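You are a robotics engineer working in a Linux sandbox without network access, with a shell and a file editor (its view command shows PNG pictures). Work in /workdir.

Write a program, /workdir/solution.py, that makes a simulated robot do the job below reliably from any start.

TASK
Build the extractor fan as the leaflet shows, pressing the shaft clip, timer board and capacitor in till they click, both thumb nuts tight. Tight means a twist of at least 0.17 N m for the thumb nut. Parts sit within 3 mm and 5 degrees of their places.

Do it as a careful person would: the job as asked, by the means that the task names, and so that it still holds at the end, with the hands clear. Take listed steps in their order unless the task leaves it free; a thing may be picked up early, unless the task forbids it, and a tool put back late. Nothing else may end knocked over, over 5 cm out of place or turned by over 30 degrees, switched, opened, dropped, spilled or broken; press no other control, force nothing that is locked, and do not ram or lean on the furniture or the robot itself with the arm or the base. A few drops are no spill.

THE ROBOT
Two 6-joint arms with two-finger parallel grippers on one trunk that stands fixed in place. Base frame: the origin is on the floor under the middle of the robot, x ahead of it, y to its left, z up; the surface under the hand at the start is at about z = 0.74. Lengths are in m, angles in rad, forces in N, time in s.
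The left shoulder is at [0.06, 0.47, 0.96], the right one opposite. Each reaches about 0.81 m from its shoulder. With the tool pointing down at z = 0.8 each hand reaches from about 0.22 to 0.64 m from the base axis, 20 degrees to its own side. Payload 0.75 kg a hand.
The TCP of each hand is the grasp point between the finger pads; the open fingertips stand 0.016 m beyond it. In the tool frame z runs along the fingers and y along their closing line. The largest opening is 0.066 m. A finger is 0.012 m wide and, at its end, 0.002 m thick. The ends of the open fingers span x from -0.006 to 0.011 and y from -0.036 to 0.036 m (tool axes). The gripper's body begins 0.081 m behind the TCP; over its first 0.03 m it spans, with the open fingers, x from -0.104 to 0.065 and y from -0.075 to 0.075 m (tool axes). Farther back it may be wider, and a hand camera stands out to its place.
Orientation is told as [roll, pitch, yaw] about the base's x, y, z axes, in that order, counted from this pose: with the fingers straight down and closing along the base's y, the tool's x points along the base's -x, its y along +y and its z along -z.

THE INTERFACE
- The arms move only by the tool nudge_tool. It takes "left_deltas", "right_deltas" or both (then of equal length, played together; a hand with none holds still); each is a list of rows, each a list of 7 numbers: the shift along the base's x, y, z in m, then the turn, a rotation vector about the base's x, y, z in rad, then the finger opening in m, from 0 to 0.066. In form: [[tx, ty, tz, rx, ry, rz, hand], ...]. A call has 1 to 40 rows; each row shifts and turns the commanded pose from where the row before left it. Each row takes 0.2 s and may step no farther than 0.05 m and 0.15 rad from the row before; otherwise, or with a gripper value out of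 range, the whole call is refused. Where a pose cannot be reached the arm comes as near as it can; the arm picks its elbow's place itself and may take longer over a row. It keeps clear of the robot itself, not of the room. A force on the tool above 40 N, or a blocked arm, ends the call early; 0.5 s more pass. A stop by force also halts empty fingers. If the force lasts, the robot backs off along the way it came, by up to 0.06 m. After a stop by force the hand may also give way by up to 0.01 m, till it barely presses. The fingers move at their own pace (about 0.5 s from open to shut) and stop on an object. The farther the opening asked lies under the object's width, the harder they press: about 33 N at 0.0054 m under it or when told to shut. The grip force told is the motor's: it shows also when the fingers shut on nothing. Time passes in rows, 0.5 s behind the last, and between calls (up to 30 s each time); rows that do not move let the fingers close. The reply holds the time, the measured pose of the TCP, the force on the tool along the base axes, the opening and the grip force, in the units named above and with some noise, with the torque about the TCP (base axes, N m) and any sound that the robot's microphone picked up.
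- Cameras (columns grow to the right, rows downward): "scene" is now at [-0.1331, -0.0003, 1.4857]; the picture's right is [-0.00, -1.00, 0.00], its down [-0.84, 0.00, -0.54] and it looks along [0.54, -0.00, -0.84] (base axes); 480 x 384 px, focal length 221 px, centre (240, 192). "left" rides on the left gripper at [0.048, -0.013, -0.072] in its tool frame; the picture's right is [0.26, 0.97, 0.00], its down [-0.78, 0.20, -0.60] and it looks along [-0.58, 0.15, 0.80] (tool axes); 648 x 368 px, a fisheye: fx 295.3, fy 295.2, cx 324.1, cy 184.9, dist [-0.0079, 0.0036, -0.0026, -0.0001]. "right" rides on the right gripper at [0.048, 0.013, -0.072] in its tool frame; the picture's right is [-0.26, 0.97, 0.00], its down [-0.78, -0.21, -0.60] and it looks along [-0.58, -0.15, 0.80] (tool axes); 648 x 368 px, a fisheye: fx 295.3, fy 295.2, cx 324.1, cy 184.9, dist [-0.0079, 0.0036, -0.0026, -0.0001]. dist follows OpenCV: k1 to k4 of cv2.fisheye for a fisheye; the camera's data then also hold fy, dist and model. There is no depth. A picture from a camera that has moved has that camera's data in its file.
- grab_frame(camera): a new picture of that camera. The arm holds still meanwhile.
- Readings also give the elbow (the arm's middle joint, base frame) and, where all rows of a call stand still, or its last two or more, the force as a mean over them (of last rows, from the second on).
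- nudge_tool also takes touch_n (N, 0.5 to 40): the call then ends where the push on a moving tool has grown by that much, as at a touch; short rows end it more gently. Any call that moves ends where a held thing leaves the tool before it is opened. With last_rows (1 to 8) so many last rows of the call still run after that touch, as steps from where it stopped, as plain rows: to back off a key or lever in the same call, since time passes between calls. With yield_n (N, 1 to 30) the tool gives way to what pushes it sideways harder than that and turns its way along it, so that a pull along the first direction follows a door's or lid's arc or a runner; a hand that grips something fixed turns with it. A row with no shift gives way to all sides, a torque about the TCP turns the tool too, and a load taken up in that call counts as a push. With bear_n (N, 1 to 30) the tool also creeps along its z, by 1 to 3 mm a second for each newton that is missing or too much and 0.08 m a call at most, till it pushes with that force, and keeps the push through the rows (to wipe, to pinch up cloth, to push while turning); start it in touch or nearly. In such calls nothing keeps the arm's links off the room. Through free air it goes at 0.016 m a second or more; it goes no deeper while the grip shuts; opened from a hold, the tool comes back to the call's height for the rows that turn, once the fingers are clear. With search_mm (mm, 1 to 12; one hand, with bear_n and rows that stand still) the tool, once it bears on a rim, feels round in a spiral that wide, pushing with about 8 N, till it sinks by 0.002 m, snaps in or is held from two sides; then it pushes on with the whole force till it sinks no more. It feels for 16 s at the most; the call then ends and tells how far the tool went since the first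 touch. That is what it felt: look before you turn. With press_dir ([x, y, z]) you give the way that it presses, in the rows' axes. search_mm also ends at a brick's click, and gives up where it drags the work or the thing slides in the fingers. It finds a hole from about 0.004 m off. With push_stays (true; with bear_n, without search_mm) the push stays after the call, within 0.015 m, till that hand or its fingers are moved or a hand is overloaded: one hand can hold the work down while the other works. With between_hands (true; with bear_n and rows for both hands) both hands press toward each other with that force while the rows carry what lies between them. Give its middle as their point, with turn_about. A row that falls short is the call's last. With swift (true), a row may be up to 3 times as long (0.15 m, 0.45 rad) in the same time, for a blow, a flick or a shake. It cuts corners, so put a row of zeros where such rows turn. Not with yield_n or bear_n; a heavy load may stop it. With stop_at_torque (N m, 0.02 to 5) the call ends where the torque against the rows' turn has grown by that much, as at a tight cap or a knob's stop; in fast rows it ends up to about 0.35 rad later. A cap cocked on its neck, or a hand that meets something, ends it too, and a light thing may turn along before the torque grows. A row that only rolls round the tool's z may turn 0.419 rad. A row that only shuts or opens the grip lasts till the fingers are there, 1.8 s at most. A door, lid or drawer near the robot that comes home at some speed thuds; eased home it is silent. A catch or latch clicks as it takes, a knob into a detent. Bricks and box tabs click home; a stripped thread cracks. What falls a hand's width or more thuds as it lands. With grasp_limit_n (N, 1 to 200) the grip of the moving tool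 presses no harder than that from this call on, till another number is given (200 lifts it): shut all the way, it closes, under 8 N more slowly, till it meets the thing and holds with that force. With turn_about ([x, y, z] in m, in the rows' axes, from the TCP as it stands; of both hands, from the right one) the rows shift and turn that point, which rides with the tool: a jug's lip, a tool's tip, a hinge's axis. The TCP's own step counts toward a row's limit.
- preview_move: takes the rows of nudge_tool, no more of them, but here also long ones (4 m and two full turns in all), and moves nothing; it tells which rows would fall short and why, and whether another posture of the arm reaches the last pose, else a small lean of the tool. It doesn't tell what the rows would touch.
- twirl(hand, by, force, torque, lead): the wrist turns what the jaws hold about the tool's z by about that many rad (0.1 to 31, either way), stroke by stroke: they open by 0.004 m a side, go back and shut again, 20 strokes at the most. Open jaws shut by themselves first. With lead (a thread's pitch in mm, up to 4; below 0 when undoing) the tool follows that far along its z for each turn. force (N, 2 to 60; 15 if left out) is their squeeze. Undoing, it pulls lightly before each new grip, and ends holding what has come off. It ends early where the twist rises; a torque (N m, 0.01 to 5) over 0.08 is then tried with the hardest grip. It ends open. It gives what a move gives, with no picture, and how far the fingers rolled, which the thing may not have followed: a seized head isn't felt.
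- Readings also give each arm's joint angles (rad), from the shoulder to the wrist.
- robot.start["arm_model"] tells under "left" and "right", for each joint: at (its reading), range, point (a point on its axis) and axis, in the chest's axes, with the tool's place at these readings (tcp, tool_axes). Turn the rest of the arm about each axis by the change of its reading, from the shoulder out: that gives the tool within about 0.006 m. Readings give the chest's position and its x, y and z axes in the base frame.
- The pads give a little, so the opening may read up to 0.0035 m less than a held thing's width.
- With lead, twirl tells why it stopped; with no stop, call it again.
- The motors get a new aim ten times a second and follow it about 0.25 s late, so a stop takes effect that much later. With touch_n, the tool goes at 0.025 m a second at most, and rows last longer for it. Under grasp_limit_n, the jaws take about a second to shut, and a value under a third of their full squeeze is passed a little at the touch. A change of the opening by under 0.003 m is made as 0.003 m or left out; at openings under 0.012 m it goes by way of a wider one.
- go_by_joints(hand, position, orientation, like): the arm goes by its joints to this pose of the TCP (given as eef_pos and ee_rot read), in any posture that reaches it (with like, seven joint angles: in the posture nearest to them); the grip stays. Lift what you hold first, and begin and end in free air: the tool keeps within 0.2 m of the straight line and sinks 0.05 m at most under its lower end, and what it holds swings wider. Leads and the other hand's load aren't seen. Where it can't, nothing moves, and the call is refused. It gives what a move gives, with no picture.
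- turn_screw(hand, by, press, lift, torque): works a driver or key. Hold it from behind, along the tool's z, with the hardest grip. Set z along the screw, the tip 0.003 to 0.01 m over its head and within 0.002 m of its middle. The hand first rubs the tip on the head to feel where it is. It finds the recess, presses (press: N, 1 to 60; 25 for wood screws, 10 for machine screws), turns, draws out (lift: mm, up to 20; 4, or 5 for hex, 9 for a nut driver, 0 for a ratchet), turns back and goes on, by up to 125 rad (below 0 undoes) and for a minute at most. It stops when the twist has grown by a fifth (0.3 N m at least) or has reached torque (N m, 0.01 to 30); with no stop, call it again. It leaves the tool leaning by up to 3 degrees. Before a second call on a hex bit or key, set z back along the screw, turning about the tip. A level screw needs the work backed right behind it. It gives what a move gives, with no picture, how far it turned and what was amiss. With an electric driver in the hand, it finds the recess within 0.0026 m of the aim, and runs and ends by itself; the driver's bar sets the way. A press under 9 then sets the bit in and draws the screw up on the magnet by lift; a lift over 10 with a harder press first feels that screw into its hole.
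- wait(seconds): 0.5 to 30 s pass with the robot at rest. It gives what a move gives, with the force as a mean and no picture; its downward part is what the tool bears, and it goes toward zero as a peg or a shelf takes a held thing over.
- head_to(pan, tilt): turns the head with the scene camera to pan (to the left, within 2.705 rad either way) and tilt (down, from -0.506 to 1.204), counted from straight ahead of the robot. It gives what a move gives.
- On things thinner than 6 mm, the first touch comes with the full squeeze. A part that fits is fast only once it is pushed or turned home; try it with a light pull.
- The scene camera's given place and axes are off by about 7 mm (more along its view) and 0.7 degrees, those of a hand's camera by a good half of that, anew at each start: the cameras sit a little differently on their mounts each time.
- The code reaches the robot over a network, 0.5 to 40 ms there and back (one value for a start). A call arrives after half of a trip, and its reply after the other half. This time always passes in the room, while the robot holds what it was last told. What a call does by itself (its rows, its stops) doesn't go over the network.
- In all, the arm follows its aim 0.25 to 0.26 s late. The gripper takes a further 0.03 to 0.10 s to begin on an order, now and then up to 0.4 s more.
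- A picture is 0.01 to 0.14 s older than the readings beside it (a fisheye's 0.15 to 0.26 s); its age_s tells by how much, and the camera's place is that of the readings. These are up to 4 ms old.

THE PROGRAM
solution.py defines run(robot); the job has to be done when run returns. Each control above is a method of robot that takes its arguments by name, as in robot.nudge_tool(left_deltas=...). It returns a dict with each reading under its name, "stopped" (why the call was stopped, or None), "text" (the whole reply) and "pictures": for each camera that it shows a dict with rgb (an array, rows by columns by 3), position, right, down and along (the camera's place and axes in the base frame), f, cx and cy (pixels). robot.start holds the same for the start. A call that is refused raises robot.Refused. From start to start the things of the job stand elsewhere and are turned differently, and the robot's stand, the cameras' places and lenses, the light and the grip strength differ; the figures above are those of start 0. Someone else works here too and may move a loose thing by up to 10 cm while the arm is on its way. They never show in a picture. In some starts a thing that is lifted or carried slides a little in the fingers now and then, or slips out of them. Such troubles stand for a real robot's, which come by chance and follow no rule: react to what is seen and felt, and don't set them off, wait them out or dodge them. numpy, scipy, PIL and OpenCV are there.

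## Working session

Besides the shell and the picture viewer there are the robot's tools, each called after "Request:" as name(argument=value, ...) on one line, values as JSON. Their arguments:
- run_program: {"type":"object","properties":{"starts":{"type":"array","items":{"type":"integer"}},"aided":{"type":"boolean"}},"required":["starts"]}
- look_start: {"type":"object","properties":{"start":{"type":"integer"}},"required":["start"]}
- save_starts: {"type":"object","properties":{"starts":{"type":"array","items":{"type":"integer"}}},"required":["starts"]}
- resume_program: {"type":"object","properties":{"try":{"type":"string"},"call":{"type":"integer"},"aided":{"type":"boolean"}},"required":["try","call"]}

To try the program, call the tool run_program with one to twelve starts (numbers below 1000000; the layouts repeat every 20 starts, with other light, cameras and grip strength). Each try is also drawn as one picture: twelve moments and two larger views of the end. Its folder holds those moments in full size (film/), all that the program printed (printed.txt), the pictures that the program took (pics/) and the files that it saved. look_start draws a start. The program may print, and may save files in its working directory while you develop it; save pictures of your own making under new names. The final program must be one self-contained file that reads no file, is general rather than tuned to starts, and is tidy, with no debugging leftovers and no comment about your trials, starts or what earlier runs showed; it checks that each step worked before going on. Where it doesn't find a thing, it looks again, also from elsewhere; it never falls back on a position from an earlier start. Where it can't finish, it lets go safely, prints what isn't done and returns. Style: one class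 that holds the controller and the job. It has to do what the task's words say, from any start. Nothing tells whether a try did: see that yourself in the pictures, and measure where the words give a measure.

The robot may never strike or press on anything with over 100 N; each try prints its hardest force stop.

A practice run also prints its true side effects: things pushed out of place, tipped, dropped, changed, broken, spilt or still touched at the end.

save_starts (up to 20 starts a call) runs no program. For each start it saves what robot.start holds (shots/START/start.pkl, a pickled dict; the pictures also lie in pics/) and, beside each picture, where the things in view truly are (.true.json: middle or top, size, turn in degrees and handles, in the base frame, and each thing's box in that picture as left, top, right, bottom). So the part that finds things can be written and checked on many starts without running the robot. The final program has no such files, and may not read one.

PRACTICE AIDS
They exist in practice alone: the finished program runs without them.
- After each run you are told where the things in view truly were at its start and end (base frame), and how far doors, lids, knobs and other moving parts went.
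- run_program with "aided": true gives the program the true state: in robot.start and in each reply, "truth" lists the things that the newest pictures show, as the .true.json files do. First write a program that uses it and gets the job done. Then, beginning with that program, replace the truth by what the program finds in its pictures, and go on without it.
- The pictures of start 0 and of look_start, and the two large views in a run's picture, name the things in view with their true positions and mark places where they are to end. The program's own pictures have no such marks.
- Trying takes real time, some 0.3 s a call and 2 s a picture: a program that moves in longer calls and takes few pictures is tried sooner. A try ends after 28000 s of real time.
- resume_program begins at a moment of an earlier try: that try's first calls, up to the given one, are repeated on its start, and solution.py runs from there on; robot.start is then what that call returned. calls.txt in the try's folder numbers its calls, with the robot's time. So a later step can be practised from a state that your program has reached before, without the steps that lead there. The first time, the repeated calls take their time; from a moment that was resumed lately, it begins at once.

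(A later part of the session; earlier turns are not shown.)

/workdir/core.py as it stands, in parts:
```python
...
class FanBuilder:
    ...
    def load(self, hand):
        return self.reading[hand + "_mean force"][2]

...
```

Request:
run_program(starts=[3003,3004,3005,3006,3007,3008,3010,3011], aided=false)

```text
start 3003: the program ran to its end; ended at 2011 s after 1213 calls; force stops 0; side effects: none; picture: runs/068_start3003/film.png
truly, at the start (base frame, m): fan housing middle [0.544, 0.019, 0.782], turned 1.0 degrees; draught flap middle [0.443, -0.133, 0.781], turned -110.0 degrees; rubber motor mount middle [0.649, 0.166, 0.748], turned 73.0 degrees; fan motor middle [0.428, 0.225, 0.763], turned -176.0 degrees; blue impeller middle [0.475, 0.511, 0.75], turned 50.0 degrees; grey inlet ring middle [0.708, 0.339, 0.747], turned -125.0 degrees; round lint filter middle [0.271, -0.177, 0.747], turned -128.0 degrees; grille cover middle [0.558, -0.356, 0.76], turned -76.0 degrees; red shaft clip middle [0.312, 0.255, 0.746], turned -174.0 degrees; timer board middle [0.483, -0.147, 0.779], turned 160.0 degrees; capacitor middle [0.312, -0.318, 0.752], turned -105.0 degrees; thumb nut middle [0.49, 0.174, 0.747], turned 31.0 degrees; thumb nut middle [0.546, 0.326, 0.747], turned -94.0 degrees; small slotted holder middle [0.465, -0.14, 0.756], turned -110.0 degrees
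truly, at the end (base frame, m): fan housing middle [0.321, 0.017, 0.782], turned -122.0 degrees; draught flap middle [0.392, 0.03, 0.775], turned -122.0 degrees; grey inlet ring middle [0.324, 0.042, 0.797], turned 158.0 degrees; round lint filter middle [0.324, 0.042, 0.8], turned 4.0 degrees; grille cover middle [0.312, 0.023, 0.806], turned 58.0 degrees; timer board middle [0.248, -0.014, 0.775], turned -122.0 degrees; thumb nut middle [0.323, -0.072, 0.819], turned -107.0 degrees; thumb nut middle [0.301, 0.119, 0.819], turned 101.0 degrees
The fan is built.

start 3004: the program ran to its end; ended at 2076 s after 1240 calls; force stops 0; side effects: none; picture: runs/068_start3004/film.png
truly, at the start (base frame, m): fan housing middle [0.468, 0.135, 0.782], turned -99.0 degrees; draught flap middle [0.444, -0.092, 0.781], turned -80.0 degrees; rubber motor mount middle [0.561, 0.4, 0.748], turned -88.0 degrees; fan motor middle [0.444, 0.346, 0.763], turned -174.0 degrees; blue impeller middle [0.36, 0.479, 0.75], turned -27.0 degrees; grey inlet ring middle [0.67, 0.18, 0.747], turned -167.0 degrees; round lint filter middle [0.367, -0.24, 0.747], turned -122.0 degrees; grille cover middle [0.636, -0.203, 0.76], turned 81.0 degrees; timer board middle [0.485, -0.085, 0.779], turned -170.0 degrees; capacitor middle [0.621, -0.04, 0.752], turned 25.0 degrees; thumb nut middle [0.484, 0.0, 0.747], turned -145.0 degrees; thumb nut middle [0.47, 0.433, 0.747], turned 31.0 degrees; small slotted holder middle [0.466, -0.088, 0.756], turned -80.0 degrees
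truly, at the end (base frame, m): fan housing middle [0.336, 0.052, 0.782], turned -168.0 degrees; grey inlet ring middle [0.355, 0.068, 0.797], turned 131.0 degrees; round lint filter middle [0.355, 0.068, 0.8], turned -173.0 degrees; grille cover middle [0.334, 0.063, 0.806], turned -168.0 degrees; timer board middle [0.263, 0.083, 0.775], turned -168.0 degrees; thumb nut middle [0.395, 0.137, 0.819], turned 110.0 degrees; thumb nut middle [0.273, -0.011, 0.819], turned 147.0 degrees
The fan is built.

start 3005: the program ran to its end; ended at 2045 s after 1209 calls; force stops 0; side effects: none; picture: runs/068_start3005/film.png
truly, at the start (base frame, m): fan housing middle [0.514, 0.131, 0.782], turned -83.0 degrees; draught flap middle [0.402, -0.097, 0.781], turned -110.0 degrees; rubber motor mount middle [0.67, 0.155, 0.748], turned 138.0 degrees; fan motor middle [0.421, 0.298, 0.763], turned -83.0 degrees; blue impeller middle [0.362, 0.473, 0.75], turned -32.0 degrees; grey inlet ring middle [0.691, 0.418, 0.747], turned 93.0 degrees; round lint filter middle [0.304, -0.238, 0.747], turned -105.0 degrees; grille cover middle [0.621, -0.087, 0.76], turned 95.0 degrees; red shaft clip middle [0.385, 0.099, 0.746], turned -160.0 degrees; timer board middle [0.441, -0.112, 0.779], turned 160.0 degrees; capacitor middle [0.44, -0.306, 0.752], turned 49.0 degrees; thumb nut middle [0.453, -0.012, 0.747], turned -68.0 degrees; thumb nut middle [0.672, 0.222, 0.747], turned -43.0 degrees; small slotted holder middle [0.424, -0.105, 0.756], turned -110.0 degrees
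truly, at the end (base frame, m): fan housing middle [0.315, 0.055, 0.782], turned -123.0 degrees; draught flap middle [0.385, 0.068, 0.775], turned -123.0 degrees; grey inlet ring middle [0.317, 0.08, 0.797], turned 76.0 degrees; round lint filter middle [0.317, 0.081, 0.8], turned -1.0 degrees; grille cover middle [0.305, 0.061, 0.806], turned 57.0 degrees; timer board middle [0.241, 0.025, 0.775], turned -123.0 degrees; thumb nut middle [0.295, 0.157, 0.819], turned -160.0 degrees; thumb nut middle [0.315, -0.034, 0.819], turned 172.0 degrees
The fan is built.

start 3006: the program ran to its end; ended at 2181 s after 1307 calls; force stops 0; side effects: none; picture: runs/068_start3006/film.png
truly, at the start (base frame, m): fan housing middle [0.567, 0.04, 0.782], turned 171.0 degrees; draught flap middle [0.361, -0.107, 0.781], turned -80.0 degrees; rubber motor mount middle [0.411, 0.17, 0.748], turned -71.0 degrees; fan motor middle [0.412, -0.002, 0.763], turned -32.0 degrees; blue impeller middle [0.582, 0.3, 0.75], turned 109.0 degrees; grey inlet ring middle [0.404, 0.286, 0.747], turned -178.0 degrees; round lint filter middle [0.365, -0.203, 0.747], turned 11.0 degrees; grille cover middle [0.678, -0.242, 0.76], turned -91.0 degrees; red shaft clip middle [0.708, 0.18, 0.746], turned -160.0 degrees; timer board middle [0.402, -0.099, 0.779], turned -170.0 degrees; capacitor middle [0.413, -0.285, 0.752], turned -10.0 degrees; thumb nut middle [0.456, 0.426, 0.747], turned -128.0 degrees; thumb nut middle [0.507, -0.131, 0.747], turned 73.0 degrees; small slotted holder middle [0.384, -0.103, 0.756], turned -80.0 degrees
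truly, at the end (base frame, m): fan housing middle [0.337, 0.04, 0.782], turned -166.0 degrees; grey inlet ring middle [0.356, 0.058, 0.797], turned 149.0 degrees; round lint filter middle [0.356, 0.058, 0.8], turned -35.0 degrees; grille cover middle [0.334, 0.052, 0.806], turned 14.0 degrees; timer board middle [0.262, 0.068, 0.775], turned -166.0 degrees; thumb nut middle [0.392, 0.128, 0.819], turned 85.0 degrees; thumb nut middle [0.276, -0.026, 0.819], turned 9.0 degrees
The fan is built.

start 3007: the program ran to its end; ended at 2617 s after 1598 calls; force stops 0; side effects: none; picture: runs/068_start3007/film.png
truly, at the start (base frame, m): fan housing middle [0.61, 0.189, 0.782], turned -110.0 degrees; draught flap middle [0.462, -0.09, 0.781], turned -70.0 degrees; rubber motor mount middle [0.42, 0.261, 0.748], turned 81.0 degrees; fan motor middle [0.406, 0.34, 0.763], turned -106.0 degrees; blue impeller middle [0.468, 0.553, 0.75], turned -145.0 degrees; grey inlet ring middle [0.656, 0.543, 0.747], turned 96.0 degrees; round lint filter middle [0.553, -0.336, 0.747], turned -32.0 degrees; grille cover middle [0.696, -0.098, 0.76], turned -63.0 degrees; red shaft clip middle [0.423, 0.063, 0.746], turned -35.0 degrees; timer board middle [0.501, -0.076, 0.779], turned -160.0 degrees; capacitor middle [0.539, -0.214, 0.752], turned -1.0 degrees; thumb nut middle [0.592, 0.377, 0.747], turned -145.0 degrees; thumb nut middle [0.481, 0.446, 0.747], turned -125.0 degrees; small slotted holder middle [0.483, -0.082, 0.756], turned -70.0 degrees
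truly, at the end (base frame, m): fan housing middle [0.314, -0.046, 0.782], turned -124.0 degrees; draught flap middle [0.384, -0.036, 0.775], turned -124.0 degrees; grey inlet ring middle [0.317, -0.022, 0.797], turned 17.0 degrees; round lint filter middle [0.317, -0.021, 0.8], turned -2.0 degrees; grille cover middle [0.304, -0.04, 0.806], turned 56.0 degrees; timer board middle [0.24, -0.076, 0.775], turned -124.0 degrees; thumb nut middle [0.296, 0.056, 0.819], turned 30.0 degrees; thumb nut middle [0.312, -0.136, 0.819], turned -88.0 degrees
Stopped: nut 1 did not take a twist of 0.18 N m. Not done: getting both nuts tight.

start 3008: the program ran to its end; ended at 1972 s after 1165 calls; force stops 0; side effects: none; picture: runs/068_start3008/film.png
truly, at the start (base frame, m): fan housing middle [0.401, 0.252, 0.782], turned -180.0 degrees; draught flap middle [0.321, 0.003, 0.781], turned -76.0 degrees; rubber motor mount middle [0.56, -0.009, 0.748], turned -149.0 degrees; fan motor middle [0.593, 0.333, 0.763], turned -105.0 degrees; blue impeller middle [0.342, 0.457, 0.75], turned 92.0 degrees; grey inlet ring middle [0.67, 0.49, 0.747], turned -176.0 degrees; round lint filter middle [0.361, -0.195, 0.747], turned -109.0 degrees; grille cover middle [0.608, -0.191, 0.76], turned -80.0 degrees; timer board middle [0.361, 0.013, 0.779], turned -166.0 degrees; capacitor middle [0.46, -0.103, 0.752], turned -54.0 degrees; thumb nut middle [0.443, 0.121, 0.747], turned 45.0 degrees; small slotted holder middle [0.343, 0.008, 0.756], turned -76.0 degrees
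truly, at the end (base frame, m): fan housing middle [0.302, 0.152, 0.782], turned 13.0 degrees; grey inlet ring middle [0.283, 0.136, 0.797], turned 107.0 degrees; round lint filter middle [0.283, 0.136, 0.8], turned -171.0 degrees; grille cover middle [0.305, 0.141, 0.806], turned 13.0 degrees; timer board middle [0.376, 0.122, 0.775], turned 13.0 degrees; capacitor middle [0.357, 0.18, 0.771], turned -17.0 degrees; thumb nut middle [0.364, 0.216, 0.819], turned 158.0 degrees; thumb nut middle [0.246, 0.065, 0.819], turned -70.0 degrees
The fan is built.

start 3010: the program ran to its end; ended at 1998 s after 1169 calls; force stops 0; side effects: none; picture: runs/068_start3010/film.png
truly, at the start (base frame, m): fan housing middle [0.593, 0.178, 0.782], turned 72.0 degrees; draught flap middle [0.379, -0.013, 0.781], turned -92.0 degrees; rubber motor mount middle [0.577, 0.478, 0.748], turned 37.0 degrees; fan motor middle [0.576, 0.379, 0.763], turned -114.0 degrees; blue impeller middle [0.471, 0.631, 0.75], turned 17.0 degrees; grey inlet ring middle [0.626, 0.599, 0.747], turned 113.0 degrees; round lint filter middle [0.353, -0.221, 0.747], turned -95.0 degrees; grille cover middle [0.635, -0.125, 0.76], turned 80.0 degrees; red shaft clip middle [0.694, 0.322, 0.746], turned 151.0 degrees; timer board middle [0.421, -0.014, 0.779], turned 178.0 degrees; capacitor middle [0.515, 0.019, 0.752], turned -168.0 degrees; thumb nut middle [0.216, 0.324, 0.747], turned -79.0 degrees; thumb nut middle [0.447, 0.277, 0.747], turned -147.0 degrees; small slotted holder middle [0.402, -0.013, 0.756], turned -92.0 degrees
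truly, at the end (base frame, m): fan housing middle [0.323, 0.132, 0.782], turned 29.0 degrees; grey inlet ring middle [0.309, 0.111, 0.797], turned 37.0 degrees; round lint filter middle [0.309, 0.112, 0.8], turned -83.0 degrees; grille cover middle [0.329, 0.122, 0.806], turned 28.0 degrees; timer board middle [0.403, 0.124, 0.775], turned 29.0 degrees; capacitor middle [0.369, 0.174, 0.771], turned 57.0 degrees; thumb nut middle [0.292, 0.033, 0.819], turned -74.0 degrees; thumb nut middle [0.366, 0.211, 0.819], turned 105.0 degrees
The fan is built.

start 3011: the program ran to its end; ended at 2181 s after 1273 calls; force stops 0; side effects: none; picture: runs/068_start3011/film.png
truly, at the start (base frame, m): fan housing middle [0.517, 0.221, 0.782], turned 15.0 degrees; draught flap middle [0.413, -0.159, 0.781], turned -96.0 degrees; rubber motor mount middle [0.284, -0.043, 0.748], turned -161.0 degrees; fan motor middle [0.335, 0.144, 0.763], turned 82.0 degrees; blue impeller middle [0.32, 0.239, 0.75], turned -100.0 degrees; grey inlet ring middle [0.303, 0.423, 0.747], turned -72.0 degrees; round lint filter middle [0.331, -0.239, 0.747], turned -49.0 degrees; grille cover middle [0.602, -0.212, 0.76], turned -95.0 degrees; red shaft clip middle [0.49, 0.034, 0.746], turned -142.0 degrees; timer board middle [0.454, -0.163, 0.779], turned 174.0 degrees; capacitor middle [0.641, -0.027, 0.752], turned 98.0 degrees; thumb nut middle [0.521, 0.362, 0.747], turned 23.0 degrees; thumb nut middle [0.549, 0.487, 0.747], turned 101.0 degrees; small slotted holder middle [0.435, -0.161, 0.756], turned -96.0 degrees
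truly, at the end (base frame, m): fan housing middle [0.344, -0.022, 0.782], turned -151.0 degrees; draught flap middle [0.412, -0.044, 0.775], turned -151.0 degrees; grey inlet ring middle [0.358, -0.001, 0.797], turned -115.0 degrees; round lint filter middle [0.358, 0.0, 0.8], turned -34.0 degrees; grille cover middle [0.339, -0.011, 0.806], turned -151.0 degrees; timer board middle [0.265, -0.014, 0.775], turned -151.0 degrees; thumb nut middle [0.375, 0.077, 0.819], turned -118.0 degrees; thumb nut middle [0.303, -0.101, 0.819], turned -69.0 degrees
The fan is built.
```

```bash
cd /workdir && python3 - <<'E'
import glob,os,time
for d in sorted(glob.glob('runs/068_*')):
    L=[l.split() for l in open(d+'/calls.txt')]
    t=[float(l[1]) for l in L]
    gaps=[(int(L[i][0]),round(t[i]-t[i-1])) for i in range(1,len(L)) if t[i]-t[i-1]>16 and i>90]
    waits=[int(L[i][0]) for i in range(1,len(L)) if L[i][3]=='wait' and L[i-1][3]!='wait']
    print(d[-4:],len(L),'gaps',gaps,'screw begins',waits,time.strftime('%H:%M',time.gmtime(os.path.getmtime(d+'/film.png'))))
L=[l.split() for l in open('runs/068_start3007/calls.txt')]
out=''
for i in range(1150,len(L)):
    k=L[i][3]
    out+= f"\n[{L[i][0]} pic] " if k=='grab_frame' else 'w' if k=='wait' else f" {float(L[i][1])-float(L[i-1][1]):.1f}"
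print(out)
E
uptime; ps aux --sort=-%cpu | head -5 | cut -c1-200
```

```text
3003 1213 gaps [] screw begins [766, 968, 1138, 1193] 00:00
3004 1240 gaps [] screw begins [713, 946, 1132, 1206] 00:00
3005 1209 gaps [] screw begins [781, 987, 1169] 00:00
3006 1307 gaps [] screw begins [827, 1038, 1221, 1274] 00:00
3007 1598 gaps [] screw begins [746, 963, 1148, 1211, 1258, 1313, 1363, 1415, 1466, 1517, 1567] 00:00
3008 1165 gaps [] screw begins [725, 924, 1111] 00:00
3010 1169 gaps [] screw begins [749, 952, 1131] 00:00
3011 1273 gaps [(107, 19), (326, 20)] screw begins [840, 1055, 1232] 00:00
wwwww 1.1 1.1 1.2 1.1 1.3 1.3 1.3 1.3 1.3 1.3 1.3 1.3 1.3 1.3 1.3 1.3 1.3 1.3 1.3 1.3 1.8 4.3 1.1 1.1 1.1 1.1 1.3 1.3 1.3 1.3 1.3 1.3 1.9 1.7 2.0 7.3 1.5 1.3
[1194 pic]  1.5 1.1 1.2 1.1 1.1 1.1 1.1 2.1 1.5 1.5 1.3 1.5 4.3
[1208 pic]  3.7 1.7wwwwwwww 1.1 1.1 1.1 1.1 1.3 1.3 1.3 1.3 1.7 1.6 1.1 1.1 1.1 1.1 1.3 1.3 1.3 1.1 1.9 1.7 1.9 7.4 1.5 1.3
[1243 pic]  1.2 1.1 1.1 1.1 1.1 2.2 2.0 1.5 1.3 1.5 4.3
[1255 pic]  3.6 1.7wwwwwwww 1.1 1.1 1.1 1.1 1.3 1.3 1.3 1.3 1.8 1.3 1.7 1.9 1.1 1.1 1.2 1.1 1.3 1.3 1.3 1.3 1.3 1.3 1.9 1.7 1.9 4.7 7.4 4.9 1.3
[1295 pic]  1.3 1.0 1.2 1.1 1.1 1.1 1.1 2.1 1.5 1.5 1.5 1.3 1.5 4.4
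[1310 pic]  3.6 1.7wwwwwwww 1.1 1.2 1.1 1.1 1.3 1.3 1.3 1.3 1.3 1.3 1.7 1.9 1.1 1.1 1.1 1.1 1.4 1.2 2.0 1.7 1.9 8.5 1.5 1.3
[1345 pic]  1.4 1.1 1.1 1.1 1.1 1.1 1.1 1.1 2.1 1.5 1.5 1.3 1.5 4.4
[1360 pic]  3.8 1.7wwwwwwww 1.2 1.1 1.1 1.1 1.3 1.3 1.3 1.3 1.3 1.3 1.3 1.7 2.2 1.1 1.1 1.3 1.3 1.3 1.4 1.9 1.5 1.9 7.3 1.5 1.7
[1396 pic]  1.3 1.1 1.1 1.1 1.1 1.1 1.1 1.1 2.3 1.5 1.5 1.5 1.3 1.6 4.1
[1412 pic]  3.8 1.7wwwwwwww 1.0 1.1 1.2 1.1 1.3 1.3 1.3 1.3 1.4 1.3 1.7 1.9 1.1 1.1 1.1 1.1 1.3 1.4 1.3 1.9 1.3 1.9 4.7 8.1 5.0 1.7
[1449 pic]  1.2 1.1 1.1 1.1 1.1 1.1 1.2 2.1 1.5 1.5 1.3 1.5 4.1
[1463 pic]  3.8 1.8wwwwwwww 1.1 1.1 1.3 1.3 1.3 1.3 1.3 1.3 1.7 1.9 1.1 1.1 1.2 1.1 1.3 1.3 1.3 1.3 1.3 1.9 1.7 1.9 7.0 1.5 1.3
[1499 pic]  1.6 1.1 1.1 1.1 1.2 1.1 1.1 1.1 2.1 1.5 1.5 1.3 1.5 4.1
[1514 pic]  3.9 1.7wwwwwwww 1.1 1.1 1.1 1.4 1.3 1.2 1.4 1.3 1.3 1.7 1.9 1.1 1.1 1.3 1.3 1.3 1.3 1.3 1.3 1.9 1.8 1.9 6.9 1.5 1.3
[1550 pic]  1.2 1.2 1.1 1.1 1.1 1.1 1.1 2.1 1.5 1.5 1.3 1.5 4.1
[1564 pic]  3.9 1.7wwwwwwww 1.1 1.1 1.1 1.1 1.3 1.3 1.3 1.3 1.4 1.3 1.7 1.9 1.1 1.3 1.3 1.3 1.3 1.3 1.3 1.9 1.8 1.9 4.7 6.9
 18:14:35 up 20:59,  0 users,  load average: 0.00, 0.00, 0.00
USER       PID %CPU %MEM    VSZ   RSS TTY      STAT START   TIME COMMAND
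root         1  0.5  0.3  67296 14600 ?        S<Ll Jan03   6:57 /process_api --firecracker-init --addr 0.0.0.0:2024 --max-ws-buffer-size 32768 --block-local-connections --log-vsock-port 5002 --contro
root     15352  0.1  0.0      0     0 ?        I    18:12   0:00 [kdamond.0]
root     15253  0.0  0.0      0     0 ?        I    16:51   0:02 [kworker/1:0-virtio_vsock]
```

View /workdir/runs/068_start3007/film.png

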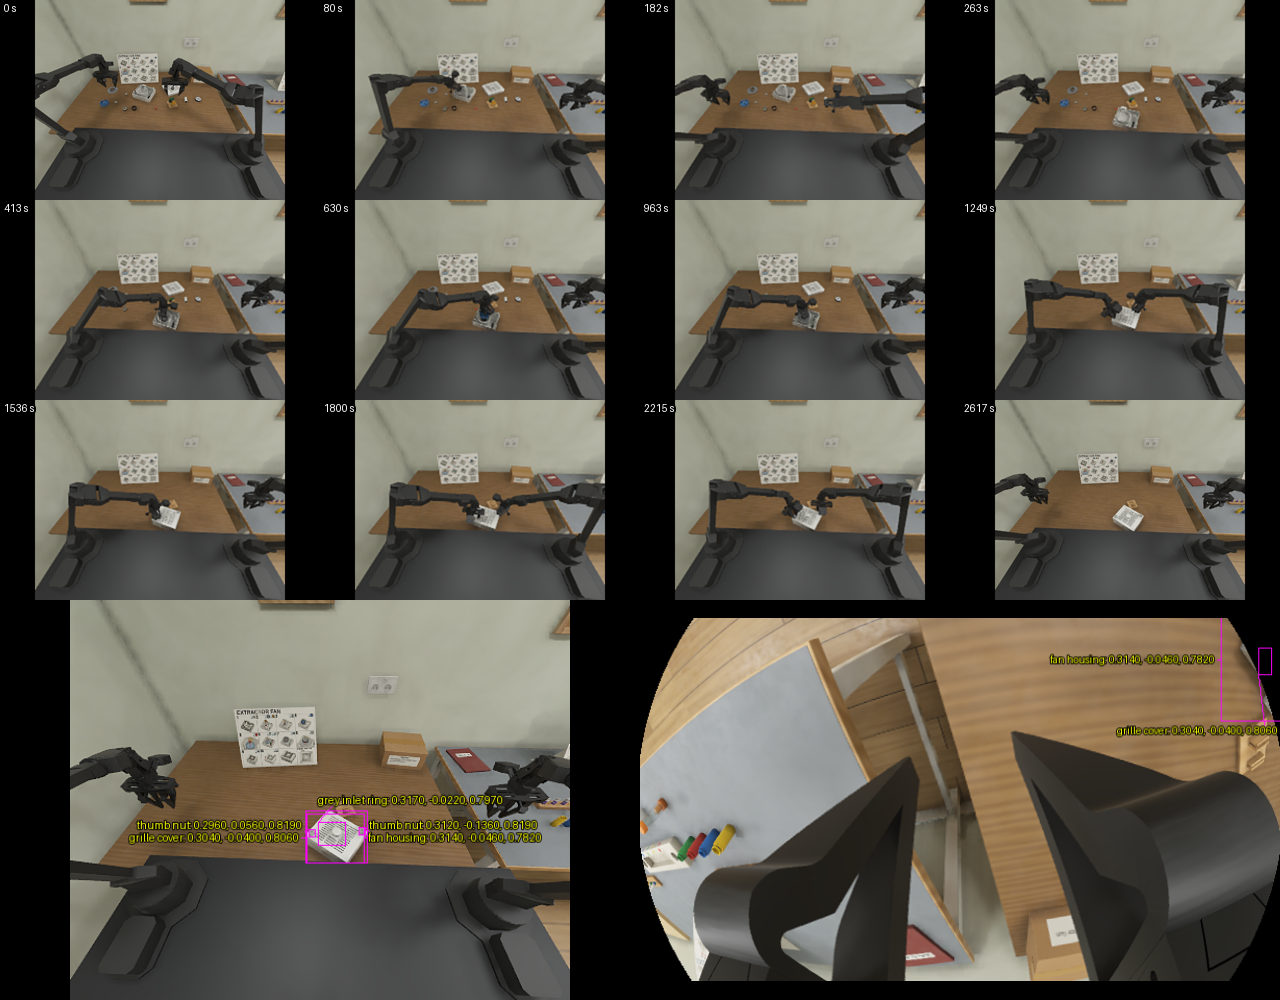

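```bash
cd /workdir && ls runs/068_start3007/pics | grep png | sort -n | sed -n '/^12[0-2]/p' | tr '\n' ' '; cat > solution.py <<'E'
import numpy as np
def run(robot):
    s = robot.start
    hand = max(("left", "right"), key=lambda h: s[h + "_finger_force"])
    print(hand, {h: (s[h + "_finger_force"], s[h + "_width"], s[h + "_eef_pos"], s[h + "_ee_rot"]) for h in ("left", "right")})
    def truth():
        t = robot.grab_frame(camera="scene")["truth"]
        t = t if isinstance(t, list) else t.get("things", t)
        return [{k: v for k, v in x.items() if k in ("name", "middle", "turn", "turned", "turn_deg", "yaw_deg")} for x in t if "nut" in str(x.get("name")) or "housing" in str(x.get("name"))]
    idle = np.mean([robot.wait(seconds=0.5)[hand + "_torque"][2] for _ in range(6)])
    print("idle", idle)
    for k in range(20):
        if k % 3 == 0:
            try:
                print(truth())
            except Exception as e:
                print("no truth", e)
        r = robot.nudge_tool(**{hand + "_deltas": [[0, 0, 0, 0, 0, -0.075, 0]] * 2 + [[0] * 7] * 2})
        w = [robot.wait(seconds=0.5)[hand + "_torque"][2] for _ in range(3)]
        print(k, r[hand + "_torque"][2], w, r[hand + "_width"], r[hand + "_finger_force"], r[hand + "_eef_pos"], r[hand + "_ee_rot"][2], r["stopped"])
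        if r["stopped"] or r[hand + "_width"] < 0.019:
            break
    print(truth())
E
```

```text
122_left.png 1204_right.png 
```

Request:
resume_program(try="068_start3007", call=1160, aided=true)

```text
start 3007: the program ran to its end; ended at 2010 s after 64 calls; force stops 0; side effects: wf cover is still touched; wf nut0 is still touched; wf nut1 is still touched; picture: runs/069_start3007/film.png
truly, at the start (base frame, m): fan housing middle [0.61, 0.189, 0.782], turned -110.0 degrees; draught flap middle [0.462, -0.09, 0.781], turned -70.0 degrees; rubber motor mount middle [0.42, 0.261, 0.748], turned 81.0 degrees; fan motor middle [0.406, 0.34, 0.763], turned -106.0 degrees; blue impeller middle [0.468, 0.553, 0.75], turned -145.0 degrees; grey inlet ring middle [0.656, 0.543, 0.747], turned 96.0 degrees; round lint filter middle [0.553, -0.336, 0.747], turned -32.0 degrees; grille cover middle [0.696, -0.098, 0.76], turned -63.0 degrees; red shaft clip middle [0.423, 0.063, 0.746], turned -35.0 degrees; timer board middle [0.501, -0.076, 0.779], turned -160.0 degrees; capacitor middle [0.539, -0.214, 0.752], turned -1.0 degrees; thumb nut middle [0.592, 0.377, 0.747], turned -145.0 degrees; thumb nut middle [0.481, 0.446, 0.747], turned -125.0 degrees; small slotted holder middle [0.483, -0.082, 0.756], turned -70.0 degrees
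truly, at the end (base frame, m): fan housing middle [0.327, -0.027, 0.782], turned -108.0 degrees; draught flap middle [0.392, 0.003, 0.775], turned -108.0 degrees; rubber motor mount middle [0.323, -0.003, 0.753], turned 40.0 degrees; fan motor middle [0.323, -0.004, 0.767], turned -155.0 degrees; blue impeller middle [0.323, -0.004, 0.776], turned 150.0 degrees; grey inlet ring middle [0.323, -0.003, 0.797], turned 32.0 degrees; grille cover middle [0.316, -0.023, 0.806], turned 72.0 degrees; red shaft clip middle [0.323, -0.004, 0.788], turned 33.0 degrees; timer board middle [0.264, -0.075, 0.775], turned -108.0 degrees; capacitor middle [0.323, -0.088, 0.771], turned -138.0 degrees; thumb nut middle [0.283, 0.066, 0.819], turned 44.0 degrees; thumb nut middle [0.351, -0.113, 0.819], turned -15.0 degrees; small slotted holder middle [0.481, -0.083, 0.756], turned -70.0 degrees
right {'left': (4.9, 0.0236, [0.2836, 0.0673, 0.8318], [-0.019, -0.403, -2.177]), 'right': (26.9, 0.0229, [0.3458, -0.1164, 0.8343], [0.024, 0.026, -3.131])}
idle 0.008333333333333333
[{'name': 'fan housing'}, {'name': 'thumb nut'}, {'name': 'thumb nut'}]
0 0.05 [0.09, 0.04, 0.07] 0.0229 27.6 [0.3456, -0.1167, 0.8343] 3.011 None
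1 0.1 [0.13, 0.07, 0.07] 0.0229 26.9 [0.3451, -0.1172, 0.8343] 2.866 None
2 0.01 [0.02, -0.01, 0.0] 0.0226 26.5 [0.3416, -0.1182, 0.8347] 2.717 None
[{'name': 'fan housing'}, {'name': 'thumb nut'}, {'name': 'thumb nut'}]
3 0.11 [0.05, 0.08, 0.07] 0.0221 27.1 [0.3424, -0.1192, 0.8356] 2.564 None
4 0.17 [0.1, 0.08, 0.11] 0.0219 26.9 [0.3419, -0.1196, 0.8358] 2.418 None
5 0.09 [0.1, 0.08, 0.12] 0.0221 26.9 [0.3419, -0.1197, 0.836] 2.267 None
[{'name': 'fan housing'}, {'name': 'thumb nut'}, {'name': 'thumb nut'}]
6 0.12 [0.08, 0.1, 0.1] 0.0221 27.0 [0.3414, -0.1202, 0.836] 2.118 None
7 0.13 [0.13, 0.07, 0.1] 0.0221 27.2 [0.3412, -0.1203, 0.836] 1.974 None
8 0.14 [0.15, 0.09, 0.09] 0.0221 27.1 [0.3404, -0.1203, 0.8361] 1.82 None
[{'name': 'fan housing'}, {'name': 'thumb nut'}, {'name': 'thumb nut'}]
9 0.11 [0.09, 0.12, 0.1] 0.0221 27.2 [0.3404, -0.1205, 0.8361] 1.676 None
10 0.1 [0.08, 0.1, 0.11] 0.0221 27.0 [0.3404, -0.1205, 0.8359] 1.52 None
11 0.01 [-0.02, 0.02, 0.01] 0.0193 27.2 [0.3439, -0.1234, 0.8357] 1.355 None
[{'name': 'fan housing'}, {'name': 'thumb nut'}, {'name': 'thumb nut'}]
12 0.01 [0.01, 0.01, 0.0] 0.0 18.8 [0.3473, -0.1265, 0.8362] 1.201 stopped in row 4 (right hand): the held thing left the tool; the commanded pose is now the measured one
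[{'name': 'fan housing'}, {'name': 'thumb nut'}, {'name': 'thumb nut'}]
```

```bash
cd /workdir && cp solution.py dev/probe_nut.py; cp final_B.py solution.py && md5sum solution.py
```

```text
9089bb7af0aa9d781866a9d106dd8c1e  solution.py
```

```bash
cd /workdir && python3 -c "
import json,glob
t=json.load(open(glob.glob('shots/*/pics/*scene.true.json')[0])); print(str(t)[:500])"; cat > solution.py <<'E'
import numpy as np
def run(robot):
    hand = "right"
    def truth():
        t = robot.grab_frame(camera="scene")["truth"]
        return [[(k, v) for k, v in x.items() if "turn" in k or "middle" in k] for x in t if "nut" in x["name"] or "housing" in x["name"]]
    def go(rows):
        return robot.nudge_tool(right_deltas=[[float(v) for v in row] for row in rows])
    print(truth())
    home = np.array(robot.start["right_eef_pos"])
    r = robot.start
    for stroke, count in enumerate((14, 7)):
        done = 0
        for k in range(count):
            fix = 0.7 * (home - r["right_eef_pos"])
            r = go([[*fix / 2, 0, 0, -0.075, 0]] * 2 + [[0] * 7] * 2)
            done += 1
            w = [robot.wait(seconds=0.5)["right_torque"][2] for _ in range(1)]
            print(k, r["right_torque"][2], w, r["right_width"], np.round((r["right_eef_pos"] - home) * 1000, 1), r["stopped"])
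            if r["stopped"] or r["right_width"] < 0.0203:
                break
            if k % 3 == 2:
                print(truth())
        print("end", truth())
        if stroke == 0:
            go([[0] * 6 + [0.042]] * 3)
            go([[0, 0, 0.009, 0, 0, 0, 0.042]] + [[0, 0, 0, 0, 0, 0.149, 0.042]] * done + [[0, 0, -0.009, 0, 0, 0, 0.042]])
            for _ in range(3):
                r = go([[0] * 6 + [0.042]])
                r = go([[*(home - r["right_eef_pos"]), 0, 0, 0, 0.042]])
            r = go([[0] * 7] * 3)
E
```

```text
{'time_s': 0.0, 'things': [{'name': 'fan housing', 'centre': [0.372, 0.162, 0.782], 'size': [0.18, 0.173, 0.084], 'yaw': -90.0, 'tilt': 0, 'foot_top_z': [0.74, 0.824], 'box': [213, 213, 265, 261]}, {'name': 'draught flap', 'centre': [0.444, -0.008, 0.781], 'size': [0.046, 0.003, 0.062], 'yaw': -112.0, 'tilt': 0, 'foot_top_z': [0.75, 0.811], 'box': [279, 222, 290, 234]}, {'name': 'rubber motor mount', 'centre': [0.512, 0.319, 0.748], 'size': [0.046, 0.046, 0.017], 'yaw': -121.0, 'tilt': 0, 'foot_
```

Request:
resume_program(try="068_start3007", call=1160, aided=true)

```text
start 3007: the program ran to its end; ended at 1999 s after 53 calls; force stops 0; side effects: wf cover is still touched; wf nut0 is still touched; wf nut1 is still touched; picture: runs/070_start3007/film.png
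truly, at the start (base frame, m): fan housing middle [0.61, 0.189, 0.782], turned -110.0 degrees; draught flap middle [0.462, -0.09, 0.781], turned -70.0 degrees; rubber motor mount middle [0.42, 0.261, 0.748], turned 81.0 degrees; fan motor middle [0.406, 0.34, 0.763], turned -106.0 degrees; blue impeller middle [0.468, 0.553, 0.75], turned -145.0 degrees; grey inlet ring middle [0.656, 0.543, 0.747], turned 96.0 degrees; round lint filter middle [0.553, -0.336, 0.747], turned -32.0 degrees; grille cover middle [0.696, -0.098, 0.76], turned -63.0 degrees; red shaft clip middle [0.423, 0.063, 0.746], turned -35.0 degrees; timer board middle [0.501, -0.076, 0.779], turned -160.0 degrees; capacitor middle [0.539, -0.214, 0.752], turned -1.0 degrees; thumb nut middle [0.592, 0.377, 0.747], turned -145.0 degrees; thumb nut middle [0.481, 0.446, 0.747], turned -125.0 degrees; small slotted holder middle [0.483, -0.082, 0.756], turned -70.0 degrees
truly, at the end (base frame, m): fan housing middle [0.323, -0.03, 0.782], turned -110.0 degrees; grey inlet ring middle [0.32, -0.005, 0.797], turned 29.0 degrees; round lint filter middle [0.32, -0.005, 0.8], turned 11.0 degrees; grille cover middle [0.312, -0.026, 0.806], turned 70.0 degrees; timer board middle [0.258, -0.075, 0.775], turned -111.0 degrees; capacitor middle [0.316, -0.091, 0.771], turned -140.0 degrees; thumb nut middle [0.282, 0.065, 0.819], turned 41.0 degrees; thumb nut middle [0.343, -0.117, 0.819], turned -53.0 degrees; small slotted holder middle [0.481, -0.083, 0.756], turned -70.0 degrees
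[[], [], []]
0 0.08 [0.08] 0.0229 [-0.2 -0.3  0. ] None
1 0.1 [0.1] 0.0229 [-0.6 -0.7 -0.1] None
2 0.08 [0.07] 0.0226 [-3.9 -1.5  1.4] None
[[], [], []]
3 0.13 [0.1] 0.0221 [-1.  -2.3  1. ] None
4 0.14 [0.12] 0.0221 [ 0.7 -1.8  0.2] None
5 0.11 [0.07] 0.0221 [ 1.  -1.9  0.3] None
[[], [], []]
6 0.09 [0.11] 0.0221 [ 1.2 -1.7  0.3] None
7 0.09 [0.06] 0.0221 [ 1.3 -1.4  0.6] None
8 0.17 [0.16] 0.0221 [ 0.9 -1.4  0.5] None
[[], [], []]
9 0.18 [0.14] 0.0221 [ 1.2 -0.9  0.5] None
10 0.21 [0.14] 0.0221 [ 1.2 -0.4  0.5] None
11 0.15 [0.11] 0.0222 [ 1.  -0.1  0.3] None
[[], [], []]
12 0.15 [0.12] 0.0222 [0.8 0.1 0.2] None
13 0.16 [0.08] 0.0223 [0.6 0.3 0.1] None
end [[], [], []]
0 0.14 [0.13] 0.0221 [0.1 0.7 2.1] None
1 0.18 [0.11] 0.0221 [-1.1  0.1  2.6] None
2 0.15 [0.11] 0.0225 [ 0.  -0.4  1.9] None
[[], [], []]
3 0.09 [0.07] 0.0191 [ 5.  -4.7  1.9] None
end [[], [], []]
```

```bash
cd /workdir && cp solution.py dev/probe_nut2.py; cp final_B.py solution.py && md5sum solution.py
```

```text
9089bb7af0aa9d781866a9d106dd8c1e  solution.py
```

```bash
cd /workdir && cmp solution.py runs/068_start3011/solution.py && cmp solution.py runs/066_start2029/solution.py && python3 -c "import solution; print('imports, run =', callable(solution.run))" && grep -n -E "open\(|pickle|truth|\.note\(" solution.py; echo checked
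```

```text
imports, run = True
checked
```

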